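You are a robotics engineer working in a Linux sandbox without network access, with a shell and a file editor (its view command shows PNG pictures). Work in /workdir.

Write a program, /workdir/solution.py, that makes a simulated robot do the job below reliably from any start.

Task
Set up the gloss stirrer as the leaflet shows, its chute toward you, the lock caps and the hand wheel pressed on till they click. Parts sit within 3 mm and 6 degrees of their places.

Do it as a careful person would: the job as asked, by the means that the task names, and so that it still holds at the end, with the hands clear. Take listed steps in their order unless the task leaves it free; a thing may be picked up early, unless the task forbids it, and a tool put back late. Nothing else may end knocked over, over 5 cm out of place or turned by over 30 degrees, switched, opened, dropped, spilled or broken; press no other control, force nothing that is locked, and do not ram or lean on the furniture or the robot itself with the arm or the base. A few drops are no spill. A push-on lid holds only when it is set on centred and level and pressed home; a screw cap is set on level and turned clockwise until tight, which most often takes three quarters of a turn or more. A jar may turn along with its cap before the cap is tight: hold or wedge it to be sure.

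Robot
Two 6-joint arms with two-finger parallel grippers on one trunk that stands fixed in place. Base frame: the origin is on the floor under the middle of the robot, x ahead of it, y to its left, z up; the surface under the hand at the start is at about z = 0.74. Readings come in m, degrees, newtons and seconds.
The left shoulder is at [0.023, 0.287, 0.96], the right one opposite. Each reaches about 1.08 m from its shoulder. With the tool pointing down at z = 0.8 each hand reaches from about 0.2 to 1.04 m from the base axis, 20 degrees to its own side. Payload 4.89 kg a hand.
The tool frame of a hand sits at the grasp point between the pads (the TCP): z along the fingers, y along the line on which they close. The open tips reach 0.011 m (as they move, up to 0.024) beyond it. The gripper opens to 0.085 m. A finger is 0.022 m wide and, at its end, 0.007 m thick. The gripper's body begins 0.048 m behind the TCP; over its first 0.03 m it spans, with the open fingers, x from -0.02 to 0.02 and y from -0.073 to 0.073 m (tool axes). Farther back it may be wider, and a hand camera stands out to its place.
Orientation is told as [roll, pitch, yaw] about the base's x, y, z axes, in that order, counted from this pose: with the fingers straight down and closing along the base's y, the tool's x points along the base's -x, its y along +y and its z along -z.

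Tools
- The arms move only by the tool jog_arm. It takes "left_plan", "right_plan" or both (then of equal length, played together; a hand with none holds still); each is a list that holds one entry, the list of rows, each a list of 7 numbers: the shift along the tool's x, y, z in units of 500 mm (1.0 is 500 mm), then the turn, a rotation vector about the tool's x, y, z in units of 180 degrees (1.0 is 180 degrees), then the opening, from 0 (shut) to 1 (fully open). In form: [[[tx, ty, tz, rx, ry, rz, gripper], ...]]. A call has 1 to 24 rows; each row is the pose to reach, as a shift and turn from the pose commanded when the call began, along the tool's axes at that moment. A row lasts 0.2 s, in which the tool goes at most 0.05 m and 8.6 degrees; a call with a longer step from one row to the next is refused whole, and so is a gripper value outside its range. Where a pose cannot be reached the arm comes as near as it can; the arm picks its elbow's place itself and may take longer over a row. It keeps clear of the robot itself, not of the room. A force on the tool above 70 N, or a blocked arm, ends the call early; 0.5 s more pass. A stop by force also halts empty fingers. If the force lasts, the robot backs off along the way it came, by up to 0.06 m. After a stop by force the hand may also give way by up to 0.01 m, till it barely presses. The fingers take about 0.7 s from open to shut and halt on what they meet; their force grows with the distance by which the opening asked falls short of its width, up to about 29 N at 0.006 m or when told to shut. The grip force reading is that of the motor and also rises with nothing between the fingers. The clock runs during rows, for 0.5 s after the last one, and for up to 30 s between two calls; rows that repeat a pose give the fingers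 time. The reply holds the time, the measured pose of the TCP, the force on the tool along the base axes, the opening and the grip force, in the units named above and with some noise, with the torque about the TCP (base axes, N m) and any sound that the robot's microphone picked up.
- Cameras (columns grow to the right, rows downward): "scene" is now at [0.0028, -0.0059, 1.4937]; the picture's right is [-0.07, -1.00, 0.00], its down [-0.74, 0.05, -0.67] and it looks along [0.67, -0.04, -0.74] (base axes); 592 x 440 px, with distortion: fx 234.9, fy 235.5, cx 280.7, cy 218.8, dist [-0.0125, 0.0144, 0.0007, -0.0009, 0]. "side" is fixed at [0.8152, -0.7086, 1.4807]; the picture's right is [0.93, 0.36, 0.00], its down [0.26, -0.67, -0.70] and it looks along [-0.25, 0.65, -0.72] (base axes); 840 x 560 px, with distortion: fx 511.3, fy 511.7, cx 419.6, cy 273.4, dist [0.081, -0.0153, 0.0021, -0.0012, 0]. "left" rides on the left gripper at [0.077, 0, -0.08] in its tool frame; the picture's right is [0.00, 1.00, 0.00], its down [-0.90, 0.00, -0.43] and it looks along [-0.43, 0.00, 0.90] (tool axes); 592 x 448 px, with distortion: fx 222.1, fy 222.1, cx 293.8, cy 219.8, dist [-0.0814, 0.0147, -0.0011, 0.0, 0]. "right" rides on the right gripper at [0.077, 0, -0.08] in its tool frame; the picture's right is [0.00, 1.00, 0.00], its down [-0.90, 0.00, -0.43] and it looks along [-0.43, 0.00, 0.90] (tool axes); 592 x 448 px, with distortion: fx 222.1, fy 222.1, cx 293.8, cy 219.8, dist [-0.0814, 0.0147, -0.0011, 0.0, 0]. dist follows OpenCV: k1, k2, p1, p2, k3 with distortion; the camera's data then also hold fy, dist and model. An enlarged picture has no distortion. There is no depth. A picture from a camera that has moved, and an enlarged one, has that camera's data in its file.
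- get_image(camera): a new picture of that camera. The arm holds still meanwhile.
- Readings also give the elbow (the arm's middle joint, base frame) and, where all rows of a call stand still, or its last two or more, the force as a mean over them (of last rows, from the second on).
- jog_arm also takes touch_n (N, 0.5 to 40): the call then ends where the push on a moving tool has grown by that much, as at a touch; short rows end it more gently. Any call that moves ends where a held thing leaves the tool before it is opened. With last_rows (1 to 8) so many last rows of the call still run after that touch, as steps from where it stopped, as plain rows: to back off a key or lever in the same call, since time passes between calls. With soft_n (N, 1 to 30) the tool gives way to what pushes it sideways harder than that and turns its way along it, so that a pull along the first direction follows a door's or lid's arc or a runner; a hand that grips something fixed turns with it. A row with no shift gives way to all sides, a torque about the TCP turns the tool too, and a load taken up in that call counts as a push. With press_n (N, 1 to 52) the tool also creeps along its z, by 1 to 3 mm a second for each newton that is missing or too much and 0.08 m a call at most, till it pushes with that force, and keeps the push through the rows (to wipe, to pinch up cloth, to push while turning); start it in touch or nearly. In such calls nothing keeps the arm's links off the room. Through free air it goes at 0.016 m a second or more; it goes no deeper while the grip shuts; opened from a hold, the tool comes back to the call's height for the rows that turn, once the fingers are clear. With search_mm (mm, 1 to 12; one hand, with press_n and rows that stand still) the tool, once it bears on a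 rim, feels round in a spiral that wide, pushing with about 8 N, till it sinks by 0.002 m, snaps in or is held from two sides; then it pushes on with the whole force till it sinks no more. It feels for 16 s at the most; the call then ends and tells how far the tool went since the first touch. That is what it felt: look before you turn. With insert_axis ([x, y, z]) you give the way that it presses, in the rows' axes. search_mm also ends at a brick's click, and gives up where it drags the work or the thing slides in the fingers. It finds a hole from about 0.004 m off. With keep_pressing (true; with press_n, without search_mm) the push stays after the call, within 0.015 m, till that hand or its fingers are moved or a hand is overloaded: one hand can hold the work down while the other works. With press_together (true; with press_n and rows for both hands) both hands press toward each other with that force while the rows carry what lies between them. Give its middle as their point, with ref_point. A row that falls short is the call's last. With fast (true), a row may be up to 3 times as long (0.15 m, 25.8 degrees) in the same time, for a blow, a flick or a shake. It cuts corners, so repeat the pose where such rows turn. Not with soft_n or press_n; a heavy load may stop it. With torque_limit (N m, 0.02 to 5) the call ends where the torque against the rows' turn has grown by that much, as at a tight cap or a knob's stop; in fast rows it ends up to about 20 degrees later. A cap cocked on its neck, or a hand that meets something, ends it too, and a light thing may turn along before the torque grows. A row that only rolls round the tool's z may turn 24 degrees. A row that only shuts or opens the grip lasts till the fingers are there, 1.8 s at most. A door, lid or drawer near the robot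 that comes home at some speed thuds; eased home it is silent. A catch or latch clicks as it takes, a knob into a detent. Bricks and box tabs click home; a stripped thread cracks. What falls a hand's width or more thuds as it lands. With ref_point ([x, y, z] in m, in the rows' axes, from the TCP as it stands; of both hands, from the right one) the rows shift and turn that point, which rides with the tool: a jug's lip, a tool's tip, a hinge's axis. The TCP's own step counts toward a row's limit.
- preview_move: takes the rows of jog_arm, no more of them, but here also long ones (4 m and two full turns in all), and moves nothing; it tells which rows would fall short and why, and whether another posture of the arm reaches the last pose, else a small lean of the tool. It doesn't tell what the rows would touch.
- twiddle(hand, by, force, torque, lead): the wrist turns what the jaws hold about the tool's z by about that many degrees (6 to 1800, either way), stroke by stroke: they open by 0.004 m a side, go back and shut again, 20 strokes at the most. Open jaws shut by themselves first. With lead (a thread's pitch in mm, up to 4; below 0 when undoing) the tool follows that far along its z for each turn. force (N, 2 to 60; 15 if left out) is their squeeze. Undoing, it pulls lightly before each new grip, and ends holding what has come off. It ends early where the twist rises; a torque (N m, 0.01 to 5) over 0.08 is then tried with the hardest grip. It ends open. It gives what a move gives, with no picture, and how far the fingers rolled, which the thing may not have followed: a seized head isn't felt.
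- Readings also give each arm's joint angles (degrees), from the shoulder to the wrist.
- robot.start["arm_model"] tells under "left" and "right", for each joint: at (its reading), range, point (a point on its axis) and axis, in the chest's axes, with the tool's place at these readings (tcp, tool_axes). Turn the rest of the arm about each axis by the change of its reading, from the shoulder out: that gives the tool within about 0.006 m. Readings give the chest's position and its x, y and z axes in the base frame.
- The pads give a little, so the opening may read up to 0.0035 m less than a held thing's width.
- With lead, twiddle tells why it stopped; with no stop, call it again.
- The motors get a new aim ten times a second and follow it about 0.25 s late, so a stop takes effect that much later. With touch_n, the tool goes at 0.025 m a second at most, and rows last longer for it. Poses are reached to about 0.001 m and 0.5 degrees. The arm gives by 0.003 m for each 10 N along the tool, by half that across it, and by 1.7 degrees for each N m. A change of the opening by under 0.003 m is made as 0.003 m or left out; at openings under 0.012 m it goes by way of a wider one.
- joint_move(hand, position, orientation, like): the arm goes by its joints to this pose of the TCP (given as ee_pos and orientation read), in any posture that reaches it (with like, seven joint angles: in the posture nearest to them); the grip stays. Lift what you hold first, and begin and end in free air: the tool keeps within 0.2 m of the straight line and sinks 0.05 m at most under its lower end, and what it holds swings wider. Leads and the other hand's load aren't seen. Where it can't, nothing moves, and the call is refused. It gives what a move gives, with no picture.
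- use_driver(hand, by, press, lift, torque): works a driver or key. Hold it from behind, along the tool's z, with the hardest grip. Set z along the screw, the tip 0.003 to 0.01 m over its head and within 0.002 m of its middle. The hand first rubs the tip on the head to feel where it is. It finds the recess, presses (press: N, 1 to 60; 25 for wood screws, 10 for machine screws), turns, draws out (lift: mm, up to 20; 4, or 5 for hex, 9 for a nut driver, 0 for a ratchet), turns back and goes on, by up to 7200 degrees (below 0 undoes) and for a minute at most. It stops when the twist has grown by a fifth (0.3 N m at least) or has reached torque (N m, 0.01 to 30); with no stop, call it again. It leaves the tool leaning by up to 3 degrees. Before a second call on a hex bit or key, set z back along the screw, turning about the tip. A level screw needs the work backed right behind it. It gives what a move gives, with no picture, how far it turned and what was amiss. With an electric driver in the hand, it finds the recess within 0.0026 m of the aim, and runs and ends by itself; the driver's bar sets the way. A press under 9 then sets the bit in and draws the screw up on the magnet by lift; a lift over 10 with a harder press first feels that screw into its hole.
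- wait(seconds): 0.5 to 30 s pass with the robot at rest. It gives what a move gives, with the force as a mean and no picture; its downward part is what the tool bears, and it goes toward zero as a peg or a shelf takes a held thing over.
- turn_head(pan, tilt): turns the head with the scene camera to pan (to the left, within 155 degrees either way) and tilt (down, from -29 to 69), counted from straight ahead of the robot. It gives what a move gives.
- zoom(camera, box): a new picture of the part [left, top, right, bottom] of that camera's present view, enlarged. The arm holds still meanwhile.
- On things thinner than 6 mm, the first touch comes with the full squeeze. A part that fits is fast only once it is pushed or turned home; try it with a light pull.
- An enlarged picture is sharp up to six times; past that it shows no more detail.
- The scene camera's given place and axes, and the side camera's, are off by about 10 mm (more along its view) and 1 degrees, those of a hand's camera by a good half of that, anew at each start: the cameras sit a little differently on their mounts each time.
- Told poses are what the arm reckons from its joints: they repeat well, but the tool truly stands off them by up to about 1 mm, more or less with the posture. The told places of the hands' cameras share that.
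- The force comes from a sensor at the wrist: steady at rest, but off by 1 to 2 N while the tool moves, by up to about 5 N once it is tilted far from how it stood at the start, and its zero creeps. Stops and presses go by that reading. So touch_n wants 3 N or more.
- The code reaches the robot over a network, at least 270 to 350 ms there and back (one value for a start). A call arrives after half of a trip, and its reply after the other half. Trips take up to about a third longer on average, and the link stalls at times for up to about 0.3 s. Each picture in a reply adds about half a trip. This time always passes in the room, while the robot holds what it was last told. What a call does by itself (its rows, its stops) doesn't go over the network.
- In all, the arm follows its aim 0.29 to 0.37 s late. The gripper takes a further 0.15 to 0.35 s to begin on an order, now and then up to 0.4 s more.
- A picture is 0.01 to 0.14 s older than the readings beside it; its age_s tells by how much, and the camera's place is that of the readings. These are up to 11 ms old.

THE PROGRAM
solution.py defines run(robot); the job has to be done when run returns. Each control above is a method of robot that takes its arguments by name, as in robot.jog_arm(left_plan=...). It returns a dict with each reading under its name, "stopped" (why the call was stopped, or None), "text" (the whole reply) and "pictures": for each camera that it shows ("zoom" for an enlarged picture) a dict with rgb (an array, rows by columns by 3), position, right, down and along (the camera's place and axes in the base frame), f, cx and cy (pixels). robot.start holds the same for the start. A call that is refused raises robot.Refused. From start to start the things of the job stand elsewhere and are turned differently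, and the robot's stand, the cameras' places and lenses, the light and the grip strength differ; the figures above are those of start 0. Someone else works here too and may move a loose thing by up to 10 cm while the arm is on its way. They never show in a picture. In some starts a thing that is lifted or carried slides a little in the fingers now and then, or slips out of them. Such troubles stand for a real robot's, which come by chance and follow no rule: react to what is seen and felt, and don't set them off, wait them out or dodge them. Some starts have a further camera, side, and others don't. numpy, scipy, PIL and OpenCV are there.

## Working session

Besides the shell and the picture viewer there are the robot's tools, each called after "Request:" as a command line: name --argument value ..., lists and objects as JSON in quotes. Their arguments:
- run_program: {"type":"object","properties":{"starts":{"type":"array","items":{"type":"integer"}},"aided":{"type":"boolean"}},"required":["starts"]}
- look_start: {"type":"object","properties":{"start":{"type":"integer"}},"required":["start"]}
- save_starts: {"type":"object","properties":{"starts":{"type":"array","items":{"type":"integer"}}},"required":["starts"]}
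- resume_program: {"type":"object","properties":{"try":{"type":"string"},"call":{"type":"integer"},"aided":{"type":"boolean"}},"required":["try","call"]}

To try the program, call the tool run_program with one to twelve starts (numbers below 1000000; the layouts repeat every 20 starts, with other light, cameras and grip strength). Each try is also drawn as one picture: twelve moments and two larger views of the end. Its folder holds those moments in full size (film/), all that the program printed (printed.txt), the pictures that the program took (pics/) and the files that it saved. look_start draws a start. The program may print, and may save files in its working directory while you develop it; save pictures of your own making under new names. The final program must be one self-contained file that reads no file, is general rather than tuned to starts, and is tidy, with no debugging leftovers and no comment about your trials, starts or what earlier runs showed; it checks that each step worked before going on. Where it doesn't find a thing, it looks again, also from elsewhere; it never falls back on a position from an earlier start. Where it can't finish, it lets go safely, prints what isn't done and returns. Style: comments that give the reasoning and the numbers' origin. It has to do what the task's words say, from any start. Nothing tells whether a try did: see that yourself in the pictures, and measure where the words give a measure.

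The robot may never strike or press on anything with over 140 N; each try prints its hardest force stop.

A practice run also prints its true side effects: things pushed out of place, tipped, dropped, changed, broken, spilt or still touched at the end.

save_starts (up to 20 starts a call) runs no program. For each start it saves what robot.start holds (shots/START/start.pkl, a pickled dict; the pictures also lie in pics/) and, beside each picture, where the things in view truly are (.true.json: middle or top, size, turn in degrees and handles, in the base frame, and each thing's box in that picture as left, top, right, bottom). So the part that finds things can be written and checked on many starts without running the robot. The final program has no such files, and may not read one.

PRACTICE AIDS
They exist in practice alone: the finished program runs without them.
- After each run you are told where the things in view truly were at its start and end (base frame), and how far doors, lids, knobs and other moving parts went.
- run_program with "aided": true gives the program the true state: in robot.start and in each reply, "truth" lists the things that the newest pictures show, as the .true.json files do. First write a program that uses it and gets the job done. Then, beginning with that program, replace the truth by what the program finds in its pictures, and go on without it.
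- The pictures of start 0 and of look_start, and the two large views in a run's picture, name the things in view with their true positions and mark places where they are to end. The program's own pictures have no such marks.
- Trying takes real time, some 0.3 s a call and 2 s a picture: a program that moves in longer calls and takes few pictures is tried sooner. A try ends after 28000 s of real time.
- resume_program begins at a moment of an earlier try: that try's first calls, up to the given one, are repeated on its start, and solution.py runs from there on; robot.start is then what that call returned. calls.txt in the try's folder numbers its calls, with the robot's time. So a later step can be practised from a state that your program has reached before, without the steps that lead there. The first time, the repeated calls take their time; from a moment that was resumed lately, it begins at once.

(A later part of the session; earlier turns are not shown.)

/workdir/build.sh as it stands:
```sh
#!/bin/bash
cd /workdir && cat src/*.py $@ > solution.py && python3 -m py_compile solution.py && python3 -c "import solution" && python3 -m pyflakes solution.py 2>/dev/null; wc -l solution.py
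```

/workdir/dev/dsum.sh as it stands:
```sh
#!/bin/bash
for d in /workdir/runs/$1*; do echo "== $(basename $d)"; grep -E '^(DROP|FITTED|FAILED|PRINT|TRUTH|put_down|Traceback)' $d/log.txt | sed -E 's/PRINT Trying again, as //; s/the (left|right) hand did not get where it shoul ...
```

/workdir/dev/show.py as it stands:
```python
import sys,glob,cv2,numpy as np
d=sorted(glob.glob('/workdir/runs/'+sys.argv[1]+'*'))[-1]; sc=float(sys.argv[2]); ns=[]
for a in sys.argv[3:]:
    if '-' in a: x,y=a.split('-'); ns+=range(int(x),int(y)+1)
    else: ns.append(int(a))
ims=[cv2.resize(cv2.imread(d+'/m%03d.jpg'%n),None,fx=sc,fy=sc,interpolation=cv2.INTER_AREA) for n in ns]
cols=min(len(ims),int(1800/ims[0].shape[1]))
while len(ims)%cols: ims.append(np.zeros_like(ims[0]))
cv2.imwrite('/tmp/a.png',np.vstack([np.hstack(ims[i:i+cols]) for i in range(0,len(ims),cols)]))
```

```bash
cd /workdir && grep -n -B12 -A22 "fingers missed" runs/016_start37/log.txt | cut -c1-230 | head -70; echo ......; grep -n -B12 -A14 "TROUBLE in pick" runs/016_start39/log.txt | cut -c1-230 | head -60
```

```text
151-  c140 t331 {} [586.8 -23.1 852.1] F [-0.5, -0.2, -0.2] gap 32.0 
152- m61 CAP 0.92 [586.7 -22.7 825.1] tilt 0.1 yaw -0.0 d [0.31 0.35 0.13] 0.1s
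153-    pinned by [ 0.04 -0.   -0.07] to [586.78 -22.68 825.08]
154-seated [0.34 0.35 0.07] 0.0 -0.0
155-pick bushing c142
156-grasp merit right 8.0 opening 40 [ 522.1 -257.7  781.7] [-0. -0.  0.]
157- m62 BUSHING 0.94 [ 522.3 -257.9  744.8] tilt 0.7 yaw -0.0 d [-0.02 -0.24  0.83] 0.5s
158-    pinned by [-0.   -0.01 -0.41] to [ 522.32 -257.95  744.43]
159-grasp merit right 8.0 opening 40 [ 522.3 -257.9  780.4] [-0. -0.  0.]
160-  c147 t345 {'touch_n': 4.0} [ 522.6 -257.7  780. ] F [-0.2, 0.4, 0.7] gap 40.0 
161-  c148 t348 {} [ 522.7 -257.7  779.9] F [-0.1, 0.3, 0.2] gap 0.0 
162-  c149 t350 {} [ 522.7 -257.8  779.9] F [0.3, 0.2, 0.7] gap 40.0 
163:TROUBLE in pick the fingers missed the bushing
164-back_off c149
165-  c150 t351 {} [ 522.7 -257.7  779.9] F [-0.4, 0.3, 0.7] gap 40.0 
166-pick bushing c151
167-grasp merit right 7.95 opening 40 [ 522.3 -257.9  780.4] [-0. -0. 20.]
168- m63 BUSHING 0.01 [ 524.9 -241.4  762.5] tilt 70.7 yaw -31.0 d [10.41 11.52 11.92] 0.5s
169-find bushing c153
170-survey c153
171-TRUTH shaft bushing [ 489. -325.  754.] tilt 0
172- m64 LID_TRAY 0.95 [ 597.1 -243.5  740.4] tilt 0.0 yaw -3.9 d [  0.35 -22.99   0.38] 0.6s
173- m65 BUSHING 0.91 [ 488.2 -330.   744.4] tilt 14.0 yaw -0.2 d [ 0.13 -2.19  0.12] 0.4s
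174- m66 BUSHING 0.97 [ 487.6 -324.9  745.7] tilt 0.4 yaw 0.0 d [-0.12  2.83  1.57] 0.6s
175- m67 WHEEL 0.78 [ 535.8 -145.2  746.7] tilt 1.7 yaw -19.5 d [-0.38  0.09  2.72] 0.6s
176- m68 WHEEL 0.86 [ 536.  -144.5  743.9] tilt 0.2 yaw -21.0 d [ 0.78  0.88 -2.83] 0.8s
177-grasp merit right 7.95 opening 40 [ 487.6 -324.7  781.7] [-0. -0. 20.]
178- m69 BUSHING 0.94 [ 487.8 -325.   744.8] tilt 0.6 yaw -0.0 d [ 0.03 -0.1   0.82] 0.4s
179-    pinned by [ 0.03  0.   -0.41] to [ 487.79 -325.    744.43]
180-grasp merit right 7.95 opening 40 [ 487.8 -325.   780.4] [ 0. -0. 20.]
181-  c161 t375 {'touch_n': 4.0} [ 488.5 -324.9  780.5] F [-0.8, 0.5, -0.4] gap 40.0 
182-  c162 t377 {} [ 488.5 -324.9  780.4] F [-0.3, 0.7, -0.2] gap 25.6 
183-insert bushing c163
184- m70 SHAFT_IN_HUB 1.0 [587.4  60.  827.9] tilt 0.0 yaw -19.7 d [0.77 0.49 0.  ] 0.1s
185- m71 BUSHING 0.88 [667.9  59.9 879.8] tilt 0.6 yaw -19.6 d [ 0.22  0.43 -0.26] 0.3s
......
34- m30 CAP 0.87 [ 510.  -289.2  748.6] tilt 3.0 yaw 0.0 d [-0.96  1.31  4.86] 0.3s
35- m31 CAP 0.93 [ 510.8 -289.3  743.3] tilt 0.1 yaw 0.0 d [ 1.06 -0.55 -5.26] 0.4s
36- m32 BUSHING 1.0 [ 539.1 -225.1  742.1] tilt 10.7 yaw -0.0 d [ 1.6  -0.16 -1.75] 0.4s
37- m33 BUSHING 0.95 [ 535.9 -225.   744.6] tilt 0.5 yaw -0.0 d [-1.5   0.22  2.67] 0.5s
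38- m34 WHEEL 0.91 [387.9 -64.8 739.1] tilt 0.4 yaw 125.2 d [-0.79  1.14 -0.61] 0.5s
39- m35 WHEEL 0.86 [388.2 -64.7 739.1] tilt 0.2 yaw 124.7 d [0.26 0.21 0.02] 0.6s
40-pick bowl c37
41-grasp merit left 8.0 opening 22 [633.1 320.7 774.7] [-0. -0.  0.]
42- m36 BOWL 0.87 [632.6 320.8 744. ] tilt 0.3 yaw 0.0 d [-0.81  0.09  0.3 ] 0.6s
43-    pinned by [-0.21  0.01 -0.15] to [632.38 320.8  743.88]
44-grasp merit left 8.0 opening 22 [632.4 320.8 774.9] [-0. -0.  0.]
45-  c42 t116 {'touch_n': 4.0} [633.1 320.6 833.7] F [0.6, 0.1, 1.2] gap 22.1 stopped in row 10 (left hand): the force on the tool changed by as much as was asked; the commanded pose now lies on the row's line, as far along as the
46:TROUBLE in pick the fingers met something on the way down to the bowl
47-back_off c43
48-  c44 t120 {} [632.2 320.4 858.6] F [-0.3, 0.0, -0.3] gap 22.1 
49-pick bowl c45
50-grasp merit left 7.95 opening 22 [632.4 320.8 774.9] [-0. -0. 20.]
51- m37 BOWL 0.16 [621.9 306.  731.1] tilt 3.8 yaw 0.0 d [-12.64 -15.27 -12.74] 0.8s
52-find bowl c47
53-survey c47
54-TRUTH stirrer bowl [579. 327. 777.] tilt 0
55- m38 BOWL_TRAY 0.92 [583.5 335.2 740.3] tilt 0.0 yaw -16.6 d [-13.26  -5.7    0.57] 0.7s
56- m39 BOWL 0.72 [579.6 325.1 743.2] tilt 0.4 yaw -0.0 d [-2.26 -0.7   0.7 ] 0.1s
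57- m40 BOWL 0.87 [579.9 325.3 743.5] tilt 0.3 yaw -0.0 d [0.33 0.14 0.3 ] 0.3s
58- m41 PADDLE 0.56 [516.3 110.8 756.8] tilt 88.1 yaw 1.7 d [  8.6    1.52 -44.18] 1.7s
59- m42 PADDLE 0.73 [492.4 319.5 732.8] tilt 0.5 yaw 163.5 d [ -0.78  -9.3  -10.93] 1.4s
60- m43 PADDLE 0.53 [609.9 163.7 759.9] tilt 81.4 yaw -87.8 d [-15.61   2.42 -35.24] 1.7s
--
201-  c174 t401 {} [588.1  61.2 863.6] F [-0.1, -0.3, 0.2] gap 35.7 
202- m82 BUSHING 0.98 [587.2  61.6 828.1] tilt 0.2 yaw -0.1 d [-0.24 -0.05  0.46] 0.1s
203-    pinned by [ 0.03  0.01 -0.23] to [587.23  61.61 827.86]
204-seated [-0.17 -0.05  0.23] 0.0 -0.1
205-pick hand wheel c176
206-grasp merit right 7.04 opening 66 [388.1 -64.8 765.3] [ 0. -0. 65.]
207- m83 WHEEL 0.85 [388.  -64.9 739.8] tilt 0.1 yaw 124.6 d [-0.16 -0.18  0.08] 0.6s
208-    pinned by [ 0.03  0.02 -0.04] to [388.04 -64.9  739.77]
209-grasp merit right 7.04 opening 66 [388.  -64.9 766. ] [ 0.  0. 65.]
210-  c180 t416 {'touch_n': 4.0} [387.7 -63.9 765.6] F [-0.2, -0.9, 0.0] gap 65.6 
211-  c181 t418 {} [387.7 -63.8 766. ] F [0.3, -0.9, 0.0] gap 51.3 
212-  c182 t420 {} [388.  -63.7 790.8] F [0.0, -0.4, -0.3] gap 39.1 stopped in row 5 (right hand): the held thing left the tool; the commanded pose is now the measured one
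213:TROUBLE in pick the right hand did not get where it should: stopped in row 5 (right hand): the held thing left the tool; the commanded pose is now the measured one
214-back_off c182
215-  c183 t422 {} [387.9 -63.7 790.9] F [0.0, -0.6, -0.1] gap 12.9 
216-  c184 t423 {'touch_n': 4.0} [387.9 -63.7 790.7] F [0.4, -0.2, 0.4] gap 12.9 stopped in row 2 (right hand): the force on the tool changed by as much as was asked; the commanded pose now lies on the row's line, as far along as 
217-  c185 t425 {} [388.  -63.6 790.8] F [0.2, -0.7, 0.5] gap 62.6 
218-pick hand wheel c186
219-find hand wheel c186
220-survey c186
221-TRUTH hand wheel [376. -73. 760.] tilt 0
222- m84 LID_TRAY 0.96 [ 609.8 -207.8  740.7] tilt 0.0 yaw -1.8 d [13.4  11.76  0.97] 0.6s
223- m85 WHEEL 0.92 [375.  -71.5 739. ] tilt 0.6 yaw 134.7 d [-0.26  0.88 -0.69] 0.6s
224- m86 WHEEL 0.88 [375.5 -71.5 739.5] tilt 0.2 yaw 133.3 d [0.28 0.1  0.45] 0.7s
225-grasp merit right 6.9 opening 66 [375.4 -71.6 765.7] [ 0. -0. 63.]
226- m87 WHEEL 0.82 [375.4 -72.1 739.7] tilt 0.1 yaw 133.1 d [-0.05 -0.58 -0.06] 0.5s
227-    pinned by [0.01 0.   0.03] to [375.44 -72.11 739.69]
```

```bash
cd /workdir && ./build.sh dev/hook.py dev/drops.py
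```

```text
1487 solution.py
```

Request:
run_program --starts '[20,30,32,33]' --aided true

```text
start 20: the program ran to its end; ended at 618 s after 255 calls; force stops 0; side effects: none; picture: runs/017_start20/film.png
truly, at the start (base frame, m): stirrer bowl middle [0.774, 0.276, 0.777], turned -88.0 degrees; stirring paddle middle [0.641, 0.231, 0.795], turned -88.0 degrees; stirrer lid middle [0.755, -0.309, 0.757], turned -92.0 degrees; shaft bushing middle [0.627, -0.326, 0.754], turned -92.0 degrees; glitter chute middle [0.601, 0.313, 0.759], turned 93.0 degrees; lock cap middle [0.602, -0.39, 0.754], turned -92.0 degrees; lock cap middle [0.654, -0.391, 0.754], turned -92.0 degrees; hand wheel middle [0.511, -0.21, 0.76], turned 57.0 degrees; stirrer lid tray middle [0.703, -0.308, 0.746], turned -92.0 degrees; stirrer stand middle [0.688, -0.04, 0.789], turned -90.0 degrees; bowl tray middle [0.724, 0.274, 0.751], turned -88.0 degrees
truly, at the end (base frame, m): stirrer bowl middle [0.688, -0.041, 0.787], turned -88.0 degrees; stirring paddle middle [0.688, -0.041, 0.809], turned -92.0 degrees; stirrer lid middle [0.688, -0.041, 0.827], turned -90.0 degrees; shaft bushing middle [0.627, -0.326, 0.754], turned -92.0 degrees; glitter chute middle [0.601, 0.313, 0.759], turned 93.0 degrees; lock cap middle [0.744, -0.088, 0.764], turned -84.0 degrees; lock cap middle [0.688, 0.043, 0.835], turned -95.0 degrees; hand wheel middle [0.511, -0.21, 0.76], turned 57.0 degrees; dishtowel middle [0.724, 0.576, 0.759], its own corners [[0.697, 0.661, 0.743], [0.618, 0.503, 0.743], [0.812, 0.485, 0.743], [0.76, 0.712, 0.743]], 31% lying open; stirrer lid tray middle [0.703, -0.308, 0.746], turned -92.0 degrees

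start 30: the program ran to its end; ended at 930 s after 369 calls; force stops 0; side effects: none; picture: runs/017_start30/film.png
truly, at the start (base frame, m): stirrer bowl middle [0.647, 0.391, 0.777], turned -83.0 degrees; stirring paddle middle [0.518, 0.334, 0.795], turned -83.0 degrees; stirrer lid middle [0.666, -0.205, 0.757], turned -96.0 degrees; shaft bushing middle [0.538, -0.211, 0.754], turned -96.0 degrees; glitter chute middle [0.521, 0.515, 0.755], turned -33.0 degrees; lock cap middle [0.508, -0.273, 0.754], turned -96.0 degrees; lock cap middle [0.56, -0.279, 0.754], turned -96.0 degrees; hand wheel middle [0.503, -0.126, 0.764], turned -113.0 degrees; stirrer lid tray middle [0.615, -0.199, 0.746], turned -96.0 degrees; bowl tray middle [0.597, 0.385, 0.751], turned -83.0 degrees; stirrer stand middle [0.588, 0.11, 0.789], turned -90.0 degrees; dishtowel middle [0.624, 0.726, 0.759], its own corners [[0.597, 0.811, 0.743], [0.518, 0.653, 0.743], [0.712, 0.635, 0.743], [0.66, 0.862, 0.743]], 31% lying open
truly, at the end (base frame, m): stirrer bowl middle [0.589, 0.111, 0.787], turned -78.0 degrees; stirring paddle middle [0.589, 0.111, 0.809], turned -88.0 degrees; stirrer lid middle [0.589, 0.11, 0.827], turned -90.0 degrees; shaft bushing middle [0.538, -0.211, 0.754], turned -96.0 degrees; glitter chute middle [0.521, 0.515, 0.755], turned -33.0 degrees; lock cap middle [0.627, -0.166, 0.754], turned -23.0 degrees; lock cap middle [0.588, 0.193, 0.835], turned -102.0 degrees; hand wheel middle [0.503, -0.126, 0.764], turned -113.0 degrees; bowl tray middle [0.597, 0.385, 0.751], turned -83.0 degrees; stirrer lid tray middle [0.615, -0.199, 0.746], turned -96.0 degrees; dishtowel middle [0.624, 0.726, 0.759], its own corners [[0.597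, 0.811, 0.743], [0.518, 0.653, 0.743], [0.712, 0.635, 0.743], [0.66, 0.862, 0.743]], 31% lying open

start 32: the program ran to its end; ended at 1168 s after 447 calls; force stops 0; side effects: none; picture: runs/017_start32/film.png
truly, at the start (base frame, m): stirrer bowl middle [0.751, 0.229, 0.777], turned -95.0 degrees; stirring paddle middle [0.613, 0.2, 0.795], turned -95.0 degrees; stirrer lid middle [0.76, -0.31, 0.757], turned -90.0 degrees; shaft bushing middle [0.633, -0.33, 0.754], turned -90.0 degrees; glitter chute middle [0.59, 0.337, 0.759], turned 135.0 degrees; lock cap middle [0.61, -0.395, 0.754], turned -90.0 degrees; lock cap middle [0.662, -0.395, 0.754], turned -90.0 degrees; hand wheel middle [0.519, -0.151, 0.76], turned 157.0 degrees; bowl tray middle [0.701, 0.233, 0.751], turned -95.0 degrees; stirrer lid tray middle [0.708, -0.31, 0.746], turned -90.0 degrees; stirrer stand middle [0.688, -0.04, 0.789], turned -90.0 degrees
truly, at the end (base frame, m): stirrer bowl middle [0.687, -0.04, 0.787], turned -93.0 degrees; stirring paddle middle [0.687, -0.04, 0.809], turned -90.0 degrees; stirrer lid middle [0.688, -0.04, 0.827], turned -90.0 degrees; shaft bushing middle [0.633, -0.33, 0.754], turned -90.0 degrees; glitter chute middle [0.59, 0.337, 0.759], turned 135.0 degrees; lock cap middle [0.688, 0.043, 0.835], turned -89.0 degrees; lock cap middle [0.736, -0.066, 0.835], turned -89.0 degrees; hand wheel middle [0.519, -0.151, 0.76], turned 157.0 degrees; dishtowel middle [0.724, 0.576, 0.759], its own corners [[0.697, 0.661, 0.743], [0.618, 0.503, 0.743], [0.812, 0.485, 0.743], [0.76, 0.712, 0.743]], 31% lying open; stirrer lid tray middle [0.708, -0.31, 0.746], turned -90.0 degrees

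start 33: the program ran to its end; ended at 1445 s after 434 calls; force stops 0; side effects: none; picture: runs/017_start33/film.png
truly, at the start (base frame, m): stirrer bowl middle [0.652, 0.263, 0.777], turned -78.0 degrees; stirring paddle middle [0.529, 0.195, 0.795], turned -78.0 degrees; stirrer lid middle [0.664, -0.33, 0.757], turned -91.0 degrees; shaft bushing middle [0.537, -0.349, 0.754], turned -91.0 degrees; glitter chute middle [0.488, 0.373, 0.755], turned 147.0 degrees; lock cap middle [0.513, -0.414, 0.754], turned -91.0 degrees; lock cap middle [0.565, -0.414, 0.754], turned -91.0 degrees; hand wheel middle [0.391, -0.215, 0.76], turned -14.0 degrees; bowl tray middle [0.603, 0.252, 0.751], turned -78.0 degrees; stirrer lid tray middle [0.612, -0.33, 0.746], turned -91.0 degrees; stirrer stand middle [0.588, -0.04, 0.789], turned -90.0 degrees; dishtowel middle [0.624, 0.576, 0.759], its own corners [[0.597, 0.661, 0.743], [0.518, 0.503, 0.743], [0.712, 0.485, 0.743], [0.66, 0.712, 0.743]], 31% lying open; stirrer leaflet middle [0.89, 0.029, 0.873], turned -93.0 degrees
truly, at the end (base frame, m): stirrer bowl middle [0.589, -0.041, 0.787], turned -84.0 degrees; stirring paddle middle [0.589, -0.041, 0.809], turned 89.0 degrees; stirrer lid middle [0.588, -0.041, 0.827], turned -90.0 degrees; shaft bushing middle [0.589, -0.041, 0.838], turned -90.0 degrees; glitter chute middle [0.545, -0.04, 0.832], turned -136.0 degrees; lock cap middle [0.587, -0.123, 0.835], turned 149.0 degrees; lock cap middle [0.588, 0.043, 0.835], turned -111.0 degrees; hand wheel middle [0.589, -0.041, 0.869], turned -91.0 degrees; dishtowel middle [0.624, 0.576, 0.759], its own corners [[0.597, 0.661, 0.743], [0.518, 0.503, 0.743], [0.712, 0.485, 0.743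], [0.66, 0.712, 0.743]], 31% lying open; stirrer lid tray middle [0.612, -0.33, 0.746], turned -91.0 degrees; bowl tray middle [0.603, 0.252, 0.751], turned -78.0 degrees
```

```bash
cd /workdir && dev/dsum.sh 017
```

```text
== 017_start20
DROP bowl [771 138 864.];@[773 197 781.] tilt 5;FITTED bowl c37
DROP paddle [639 231 857.];@[641 231 795.] tilt 0;FITTED paddle c33
DROP lid [763 -81 879.];@[ 796 -106 762.] tilt 9;FITTED lid c38
DROP left lock cap [ 684 -277 879.];@[ 602 -390 754.] tilt 0;@[ 673 -315 754.] tilt 0;FITTED left lock cap c39
DROP right lock cap [ 739 -171 879.];@[744 -87 764.] tilt 0;@[688 43 835.] tilt 0;11x !out of reach.;FAILED right lock cap the right lock cap could not be fitted;PRINT Giving up, as the right lock cap could not be fitted.;PRINT Not fitted: right lock cap, bushing, hand wheel, chute.;

== 017_start30
DROP bowl [656 208 865.];@[652 282 783.] tilt 8;FITTED bowl c35
DROP paddle [523 326 857.];@[518 334 795.] tilt 0;FITTED paddle c33;@[ 637 -198 757.] tilt 0
DROP lid [659 68 880.];@[714 69 760.] tilt 7;FITTED lid c55
DROP left lock cap [ 559 -278 769.];@[ 508 -273 754.] tilt 0;@[ 560 -281 754.] tilt 0;FITTED left lock cap c38
DROP right lock cap [663 18 880.];@[712 11 750.] tilt 180;@[588 193 835.] tilt 0;2x the right lock cap did not go on.;put_down c253;2x the right lock cap does not sit in the fingers as it should.;put_down c280;the right lock cap did not go on.;the right lock cap does not sit in the fingers as it should.;put_down c317;2x the right lock cap did not go on.;FAILED right lock cap the right lock cap could not be fitted;PRI

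== 017_start32
DROP bowl [694 -40 866.];@[688 -40 787.] tilt 0;FITTED bowl c41
DROP paddle [688 -40 833.];@[687 -40 809.] tilt 0;FITTED paddle c40;FITTED lid c19
DROP left lock cap [746 -22 879.];@[ 610 -395 754.] tilt 0;@[736 -66 835.] tilt 0;FITTED left lock cap c39;@[688 43 835.] tilt 0;3x the right lock cap is not seen clearly enough to grip it.;FAILED right lock cap call budget;PRINT Giving up, as call budget.;PRINT Not fitted: right lock cap, bushing, hand wheel, chute.;

== 017_start33
DROP bowl [659 16 866.];@[676 49 784.] tilt 13;FITTED bowl c41
DROP paddle [662 -51 867.];@[726 -46 749.] tilt 90;put_down c103;@[726 -46 774.] tilt 90;@[613 276 753.] tilt 90;put_down c131;@[612 277 778.] tilt 90;@[611 211 753.] tilt 90;put_down c162;@[611 211 778.] tilt 90;@[612 264 795.] tilt 0;FITTED paddle c109;FITTED lid c20
DROP left lock cap [ 565 -414 862.];@[ 513 -414 754.] tilt 0;@[ 569 -416 754.] tilt 0;the fingers missed the left lock cap.;@[ 635 -400 754.] tilt 0;FITTED left lock cap c54
DROP right lock cap [ 588 -123 871.];@[ 586 -123 841.] tilt 16;@[588 43 835.] tilt 0;@[ 602 -125 837.] tilt 85;@[ 668 -137 750.] tilt 0;FITTED right lock cap c55
DROP bushing [655 -42 880.];@[652 -49 835.] tilt 0;FITTED bushing c40;FITTED hand wheel c24
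DROP chute [595 34 908.];@[527 27 767.] tilt 66;put_down c405;@[527 27 792.] tilt 67;@[612 259 759.] tilt 0;FITTED chute c51;PRINT The stirrer is set up.;
```

```bash
cd /workdir && n=$(grep -n "DROP right lock" runs/017_start20/log.txt | cut -d: -f1); sed -n "$n,+34p" runs/017_start20/log.txt | cut -c1-200; echo ......; n=$(grep -n "DROP right lock" runs/017_start30/log.txt | cut -d: -f1); sed -n "$n,+75p" runs/017_start30/log.txt | cut -c1-170 | grep -v "pinned"
```

```text
DROP right lock cap [ 739. -171.  879.]
TROUBLE in insert the right hand did not get where it should: emulated: the held thing left the tool
PRINT Trying again, as the right hand did not get where it should: emulated: the held thing left the tool.
back_off c193
  c194 t455 {} [ 739.9 -170.9  906.2] F [0.6, -0.8, -0.4] gap 0.0 
pick right lock cap c195
find right lock cap c195
survey c195
TRUTH lock cap [744. -87. 764.] tilt 0
TRUTH lock cap [688.  43. 835.] tilt 0
 m98 LID_TRAY 0.92 [ 701.4 -306.7  740. ] tilt 0.0 yaw -1.6 d [ 3.04 12.12  0.1 ] 0.8s
 m99 CAP 0.57 [ 619.5 -334.7  752.7] tilt 87.5 yaw 59.5 d [ 0.44 -0.43 -0.57] 0.3s
 m100 CAP 0.89 [746.2 -81.3 767.3] tilt 97.5 yaw -131.9 d [-2.32  1.46  4.37] 0.5s
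 m101 CAP 0.79 [744.9 -83.1 750.4] tilt 0.8 yaw 0.0 d [ 5.33  5.2  -5.89] 0.6s
 m102 BUSHING 0.93 [ 629.3 -324.2  745. ] tilt 8.8 yaw -0.0 d [0.84 0.48 1.02] 0.6s
 m103 BUSHING 0.93 [ 627.1 -324.2  745.1] tilt 0.4 yaw 0.0 d [-0.82  0.09  0.21] 0.9s
 m104 WHEEL 0.83 [ 511.1 -208.4  738.8] tilt 1.1 yaw 147.3 d [-1.    1.1  -1.12] 0.8s
 m105 WHEEL 0.86 [ 511.4 -208.7  739. ] tilt 0.3 yaw 147.3 d [0.29 0.07 0.18] 1.0s
grasp merit left -144.2 opening 36 [745.1 -83.5 782.1] [  1.   0. -10.]
grasp merit right -144.2 opening 36 [745.1 -83.5 782.1] [  1.   0. -10.]
TROUBLE in pick the right hand did not get where it should: out of reach
PRINT Trying again, as the right hand did not get where it should: out of reach.
back_off c203
  c204 t481 {} [745.9 -81.6 845.2] F [-1.7, 10.1, 32.5] gap 40.8 
  c206 t485 {} [746.3 -81.8 939.7] F [0.1, -0.1, -0.7] gap 36.4 
pick right lock cap c206
grasp merit left -144.2 opening 36 [745.1 -83.5 782.1] [  1.   0. -10.]
grasp merit right -144.2 opening 36 [745.1 -83.5 782.1] [  1.   0. -10.]
TROUBLE in pick the right hand did not get where it should: out of reach
PRINT Trying again, as the right hand did not get where it should: out of reach.
back_off c208
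  c209 t494 {} [746.4 -81.6 845.3] F [0.6, 9.9, 32.6] gap 40.8 
  c211 t498 {} [746.6 -81.8 939.8] F [0.1, 0.3, -0.9] gap 36.4 
pick right lock cap c211
grasp merit left -144.2 opening 36 [745.1 -83.5 782.1] [  1.   0. -10.]
......
DROP right lock cap [663.  18. 880.]
TROUBLE in insert the right hand did not get where it should: emulated: the held thing left the tool
PRINT Trying again, as the right hand did not get where it should: emulated: the held thing left the tool.
back_off c207
  c208 t533 {} [663.3  18.3 907.4] F [-0.4, -0.5, 0.1] gap 0.0 
pick right lock cap c210
find right lock cap c210
survey c210
TRUTH lock cap [712.  11. 750.] tilt 180
TRUTH lock cap [588. 193. 835.] tilt 0
 m125 LID_TRAY 0.91 [ 612.9 -198.7  740.8] tilt 0.0 yaw -6.0 d [ 14.01 -28.64   0.64] 1.0s
 m126 CAP 0.94 [713.3  14.2 754.3] tilt 178.3 yaw 98.2 d [ 3.68  3.47 -5.4 ] 0.4s
 m127 CAP 0.88 [712.3  13.2 757.3] tilt 177.8 yaw 65.3 d [-0.93 -1.    3.1 ] 0.5s
 m128 BUSHING 1.0 [ 541.6 -212.7  741.8] tilt 12.1 yaw 0.0 d [ 1.93 -0.75 -2.55] 0.6s
 m129 BUSHING 0.95 [ 538.3 -210.4  744.7] tilt 0.6 yaw 0.0 d [-1.58  1.38  3.14] 0.7s
 m130 WHEEL 0.81 [ 503.2 -125.8  746.2] tilt 3.1 yaw -18.6 d [ 0.32 -0.79  1.97] 1.0s
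 m131 WHEEL 0.94 [ 502.7 -125.1  743. ] tilt 0.3 yaw -22.5 d [ 0.58  0.68 -3.12] 1.5s
grasp merit left -2.85 opening 36 [708.4  11.  769.6] [  3. -12.  29.]
grasp merit right -2.85 opening 36 [708.4  11.  769.6] [  3. -12.  29.]
 m132 CAP 0.84 [711.5  11.4 742.1] tilt 0.0 yaw 0.0 d [-1.08 -2.02  4.21] 0.4s
    NOT PINNED
grasp merit left 8.0 opening 36 [711.5  11.4 769.8] [ 0. -0.  0.]
grasp merit right 8.0 opening 36 [711.5  11.4 769.8] [ 0. -0.  0.]
  c221 t579 {'touch_n': 4.0} [712.   11.1 770. ] F [0.0, 0.1, 0.2] gap 36.1 
  c222 t582 {} [711.8  11.  770. ] F [-0.3, -0.2, 0.2] gap 21.7 
insert right lock cap c223
 m133 POST_TIP 0.91 [587.8  27.  825.2] tilt 0.0 yaw 0.3 d [-0.32  0.02 -0.  ] 0.1s
 m134 CAP 0.68 [666.6  24.3 879.4] tilt 0.1 yaw 0.6 d [ 0.1   0.32 -0.  ] 0.3s
  c228 t592 {'touch_n': 4.0} [587.4  26.2 871. ] F [0.3, -0.7, -0.1] gap 21.7 
 m135 CAP 0.7 [586.9  26.5 843.2] tilt 0.1 yaw 0.5 d [-0.32  0.09  0.1 ] 0.3s
  c231 t596 {'touch_n': 4.0} [587.2  26.5 866.8] F [0.2, -0.5, 1.1] gap 21.7 stopped in row 4 (right hand): the force on the tool changed by as much as was asked; the com
touch at 13.67
 m136 CAP 0.67 [587.1  26.8 839.1] tilt 0.1 yaw 0.5 d [0.11 0.1  0.29] 0.3s
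  c233 t599 {'touch_n': 10} [587.4  26.7 866.7] F [0.2, -0.2, 1.9] gap 21.7 stopped in row 6 (right hand): the force on the tool changed by as much as was asked; the comm
firm push 13.49
  c234 t617 {'press_n': 10, 'search_mm': 3} [590.3  27.  866.5] F [-1.3, 2.9, 8.3] gap 21.7 the right tool went since the first touch: [0.0029, 0.0004, -0.0001]
after search 13.29
  c235 t618 {} [588.1  25.5 869.3] F [0.2, -0.4, -0.5] gap 21.7 
TROUBLE in insert the right lock cap did not go on
PRINT Trying again, as the right lock cap did not go on.
back_off c236
  c237 t621 {} [587.8  26.7 873.4] F [-0.1, -0.3, -0.4] gap 21.7 
insert right lock cap c238
 m137 POST_TIP 0.92 [587.7  27.4 825.2] tilt 0.0 yaw 0.2 d [-0.41  0.42 -0.  ] 0.1s
 m138 CAP 0.73 [666.9  24.7 879.7] tilt 0.3 yaw 0.4 d [-0.08  0.01  0.01] 0.3s
  c243 t632 {'touch_n': 4.0} [587.8  26.9 870.8] F [-0.2, 0.2, 0.3] gap 21.7 
 m139 CAP 0.7 [587.6  27.  843. ] tilt 0.3 yaw 0.4 d [-0.04  0.01  0.18] 0.3s
  c246 t636 {'touch_n': 4.0} [588.   27.  866.9] F [0.1, -0.2, 1.6] gap 21.7 stopped in row 4 (right hand): the force on the tool changed by as much as was asked; the com
touch at 13.71
 m140 CAP 0.67 [587.9  27.2 839.1] tilt 0.3 yaw 0.4 d [0.03 0.14 0.21] 0.3s
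  c248 t639 {'touch_n': 10} [588.3  27.2 866.8] F [0.3, 0.1, 2.3] gap 21.7 stopped in row 6 (right hand): the force on the tool changed by as much as was asked; the comma
firm push 13.62
  c249 t656 {'press_n': 10, 'search_mm': 3} [591.1  27.4 866.8] F [-1.8, 2.2, 8.0] gap 21.7 the right tool went since the first touch: [0.0031, 0.0003, -0.0001]
after search 13.62
  c250 t658 {} [587.7  25.3 869. ] F [0.3, -0.2, -0.1] gap 21.7 
TROUBLE in insert the right lock cap did not go on
PRINT Trying again, as the right lock cap did not go on.
back_off c251
  c252 t661 {} [587.3  27.3 872.8] F [0.0, -0.4, -0.5] gap 21.7 
put_down c253
 m141 CAP 0.63 [586.8  27.1 912.1] tilt 0.5 yaw 0.4 d [-0.21 -0.24  0.14] 0.2s
  c257 t673 {'touch_n': 4.0} [ 625.8 -165.5  774.1] F [0.0, 0.2, 0.7] gap 21.7 stopped in row 15 (right hand): the force on the tool changed by as much as was asked; the 
  c258 t675 {} [ 625.8 -165.5  774.1] F [-0.2, -0.2, 0.3] gap 31.5 
back_off c259
  c260 t679 {} [ 625.8 -165.3  840.7] F [0.1, 0.1, -0.9] gap 31.5 
pick right lock cap c261
grasp merit right 8.0 opening 36 [ 625.7 -165.4  773.8] [1. 0. 0.]
 m142 CAP 0.97 [ 625.4 -164.9  746.2] tilt 0.1 yaw -0.1 d [-0.22  0.16  2.01] 0.3s
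grasp merit right 8.0 opening 36 [ 625.8 -164.9  772.9] [0. 0. 0.]
```

```bash
cd /workdir && n=$(grep -n "DROP left lock" runs/017_start32/log.txt | cut -d: -f1); sed -n "$n,+85p" runs/017_start32/log.txt | cut -c1-150 | grep -v "pinned\|^  c"
```

```text
DROP left lock cap [746. -22. 879.]
TROUBLE in insert the right hand did not get where it should: emulated: the held thing left the tool
PRINT Trying again, as the right hand did not get where it should: emulated: the held thing left the tool.
back_off c150
pick left lock cap c152
find left lock cap c152
survey c152
TRUTH lock cap [ 610. -395.  754.] tilt 0
TRUTH lock cap [736. -66. 835.] tilt 0
 m84 LID_TRAY 0.95 [ 706.8 -310.2  739.5] tilt 0.0 yaw -0.1 d [9.02 9.55 0.37] 0.6s
 m85 CAP 0.88 [ 609.2 -394.1  750.9] tilt 5.0 yaw 0.0 d [-1.36  1.4   7.73] 0.3s
 m86 CAP 0.9 [ 610.2 -394.8  741.9] tilt 0.1 yaw 0.1 d [ 1.4  -1.46 -8.93] 0.3s
 m87 CAP 0.88 [ 609.2 -394.1  750.9] tilt 5.0 yaw 0.0 d [-1.36  1.4   7.73] 0.2s
 m88 CAP 1.0 [ 857.3 -351.1  743.4] tilt 54.5 yaw -1.5 d [-1.91  7.11  0.23] 0.2s
 m89 CAP 0.79 [ 857.9 -349.6  742.9] tilt 53.6 yaw -5.8 d [ 0.54  1.13 -0.41] 0.3s
 m90 BUSHING 0.95 [ 635.9 -329.9  743.5] tilt 9.8 yaw 0.0 d [ 1.14 -0.15  0.28] 0.3s
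 m91 BUSHING 0.91 [ 633.1 -329.7  744.7] tilt 0.4 yaw -0.0 d [-1.2   0.24  1.34] 0.4s
 m92 WHEEL 0.85 [ 519.1 -149.5  737.4] tilt 0.5 yaw -113.7 d [-0.12  2.14 -1.69] 0.5s
 m93 WHEEL 0.83 [ 519.5 -149.6  738.3] tilt 0.3 yaw -113.0 d [ 0.42 -0.09  0.91] 0.5s
grasp merit right 7.2 opening 36 [ 610.2 -394.9  771.6] [0. 0. 0.]
 m94 CAP 0.91 [ 610.1 -394.4  743.3] tilt 0.2 yaw 0.1 d [-0.05  0.42  0.26] 0.2s
grasp merit right 8.0 opening 36 [ 610.2 -394.4  770.9] [ 0. -0.  0.]
insert left lock cap c165
 m95 POST_TIP 0.96 [688.3  43.3 824.1] tilt 0.0 yaw 0.4 d [ 0.05  0.01 -0.  ] 0.1s
 m96 CAP 0.73 [762.3  47.4 878.6] tilt 0.5 yaw 0.6 d [-0.11  0.27  0.3 ] 0.2s
 m97 CAP 0.74 [687.6  43.3 841.8] tilt 0.5 yaw 0.6 d [-0.48 -0.05  0.38] 0.3s
touch at 1.11
after press 8 0.91
after press 12 -0.09
 m98 CAP 0.95 [688.2  43.2 824.2] tilt 0.1 yaw 0.4 d [-0.09 -0.07  0.13] 0.2s
seated [-0.07 -0.07  0.07] 0.0 0.38
FITTED left lock cap c39
pick right lock cap c180
grasp merit right 3.52 opening 36 [ 870.9 -349.5  768.7] [ 0. 12.  0.]
 m99 CAP 0.35 [ 846.5 -344.6  758. ] tilt 87.4 yaw -1.2 d [-9.54  4.69  9.76] 0.4s
find right lock cap c183
survey c183
TRUTH lock cap [688.  43. 835.] tilt 0
 m100 LID_TRAY 0.95 [ 707.2 -310.   739.5] tilt 0.0 yaw -0.1 d [9.44 9.74 0.38] 0.7s
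 m101 CAP 0.54 [ 625.7 -319.7  752.6] tilt 87.6 yaw -57.0 d [0.8  0.86 0.18] 0.3s
 m102 CAP 0.77 [ 881.  -197.8  749.1] tilt 86.6 yaw 165.1 d [ 4.47 -1.54  0.88] 0.2s
 m103 CAP 0.61 [ 871.2 -191.   746.9] tilt 76.5 yaw -100.7 d [-2.25 -4.95 -0.49] 0.4s
 m104 CAP 0.91 [727.8 -76.4 767.9] tilt 80.3 yaw 136.6 d [ 4.77 21.06  2.7 ] 0.4s
 m105 CAP 0.92 [ 874.2 -437.8  741.5] tilt 36.5 yaw -1.5 d [1.34 2.64 0.53] 0.3s
 m106 CAP 0.69 [ 874.9 -435.6  741.7] tilt 36.9 yaw 1.6 d [0.63 0.71 0.1 ] 0.4s
 m107 BUSHING 0.99 [ 636.1 -329.7  743.5] tilt 9.1 yaw 0.0 d [1.37 0.03 0.32] 0.5s
 m108 BUSHING 0.9 [ 633.4 -329.6  744.5] tilt 0.4 yaw 0.0 d [-1.15  0.17  1.09] 0.7s
 m109 WHEEL 0.87 [ 519.4 -149.4  737.5] tilt 0.5 yaw -113.5 d [-0.77  2.23 -1.59] 0.7s
 m110 WHEEL 0.81 [ 519.8 -149.6  738.3] tilt 0.2 yaw -112.9 d [ 0.35 -0.1   0.77] 1.1s
grasp merit right 5.28 opening 36 [ 863.4 -437.2  768.2] [0. 0. 8.]
 m111 CAP 0.26 [ 841.2 -428.   756.2] tilt 86.1 yaw -17.5 d [-24.44   4.67   8.06] 0.3s
find right lock cap c191
survey c191
 m112 LID_TRAY 0.96 [ 707.1 -310.2  739.3] tilt 0.0 yaw -0.1 d [9.32 9.56 0.17] 0.8s
 m113 CAP 0.59 [ 620.2 -329.6  750.1] tilt 26.6 yaw 0.2 d [-5.59  0.02  5.97] 0.4s
 m114 CAP 0.95 [ 875.5 -198.8  742.6] tilt 37.5 yaw 5.3 d [ 2.47 -3.32  1.49] 0.3s
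 m115 CAP 0.78 [ 874.  -200.9  745.3] tilt 37.8 yaw 1.9 d [-1.39 -0.42  2.66] 0.5s
 m116 BUSHING 0.99 [ 636.1 -329.9  743.2] tilt 9.3 yaw 0.0 d [ 1.39 -0.14  0.  ] 0.6s
 m117 BUSHING 0.92 [ 633.4 -329.7  744.3] tilt 0.4 yaw -0.0 d [-1.19  0.23  1.21] 0.8s
 m118 WHEEL 0.86 [ 519.4 -149.9  737.6] tilt 0.2 yaw -112.5 d [-0.72  2.91 -1.44] 0.9s
 m119 WHEEL 0.83 [ 519.7 -149.7  738. ] tilt 0.2 yaw -112.8 d [0.24 0.07 0.37] 1.1s
grasp merit right 6.87 opening 36 [ 862.6 -198.1  767.7] [  0.   0. -14.]
 m120 CAP 0.37 [ 837.9 -201.   762.2] tilt 89.4 yaw -3.4 d [-20.55  -2.09   9.35] 0.4s
find right lock cap c200
survey c200
 m121 LID_TRAY 0.95 [ 707.2 -310.1  739.3] tilt 0.0 yaw -0.1 d [9.41 9.71 0.26] 0.8s
 m122 CAP 0.55 [ 624.4 -320.8  752.7] tilt 86.7 yaw -50.6 d [-1.54 -1.62  0.46] 0.4s
 m123 CAP 0.82 [ 875.1 -435.1  741.9] tilt 36.1 yaw -0.1 d [2.25 1.84 0.96] 0.3s
 m124 CAP 0.65 [ 875.8 -433.6  742.1] tilt 37.1 yaw 2.0 d [0.61 0.48 0.12] 0.5s
 m125 BUSHING 1.0 [ 636.  -329.8  743.5] tilt 9.1 yaw -0.0 d [ 1.34 -0.02  0.3 ] 0.6s
 m126 BUSHING 0.92 [ 633.4 -329.4  744.6] tilt 0.4 yaw 0.0 d [-1.11  0.32  1.23] 0.7s
 m127 WHEEL 0.86 [ 519.4 -149.4  737.2] tilt 0.6 yaw -113.7 d [-0.84  2.2  -1.84] 0.8s
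 m128 WHEEL 0.83 [ 519.7 -149.6  738.1] tilt 0.2 yaw -112.8 d [ 0.4  -0.13  0.88] 0.9s
grasp merit right 5.75 opening 36 [ 864.3 -435.2  766.7] [0. 0. 8.]
```

```bash
cd /workdir && python3 dev/show.py 017_start32 0.6 88 89 105 106 114 115 && cp /tmp/a.png /tmp/b.png && python3 dev/show.py 017_start30 0.75 126 127 132 134 141 142 && python3 -c "
import cv2,numpy as np
a=cv2.imread('/tmp/a.png');b=cv2.imread('/tmp/b.png');w=max(a.shape[1],b.shape[1])
p=lambda i:cv2.copyMakeBorder(i,0,0,0,w-i.shape[1],cv2.BORDER_CONSTANT)
cv2.imwrite('/tmp/a.png',np.vstack([p(b),p(a)]))"
```

```text
(no output)
```

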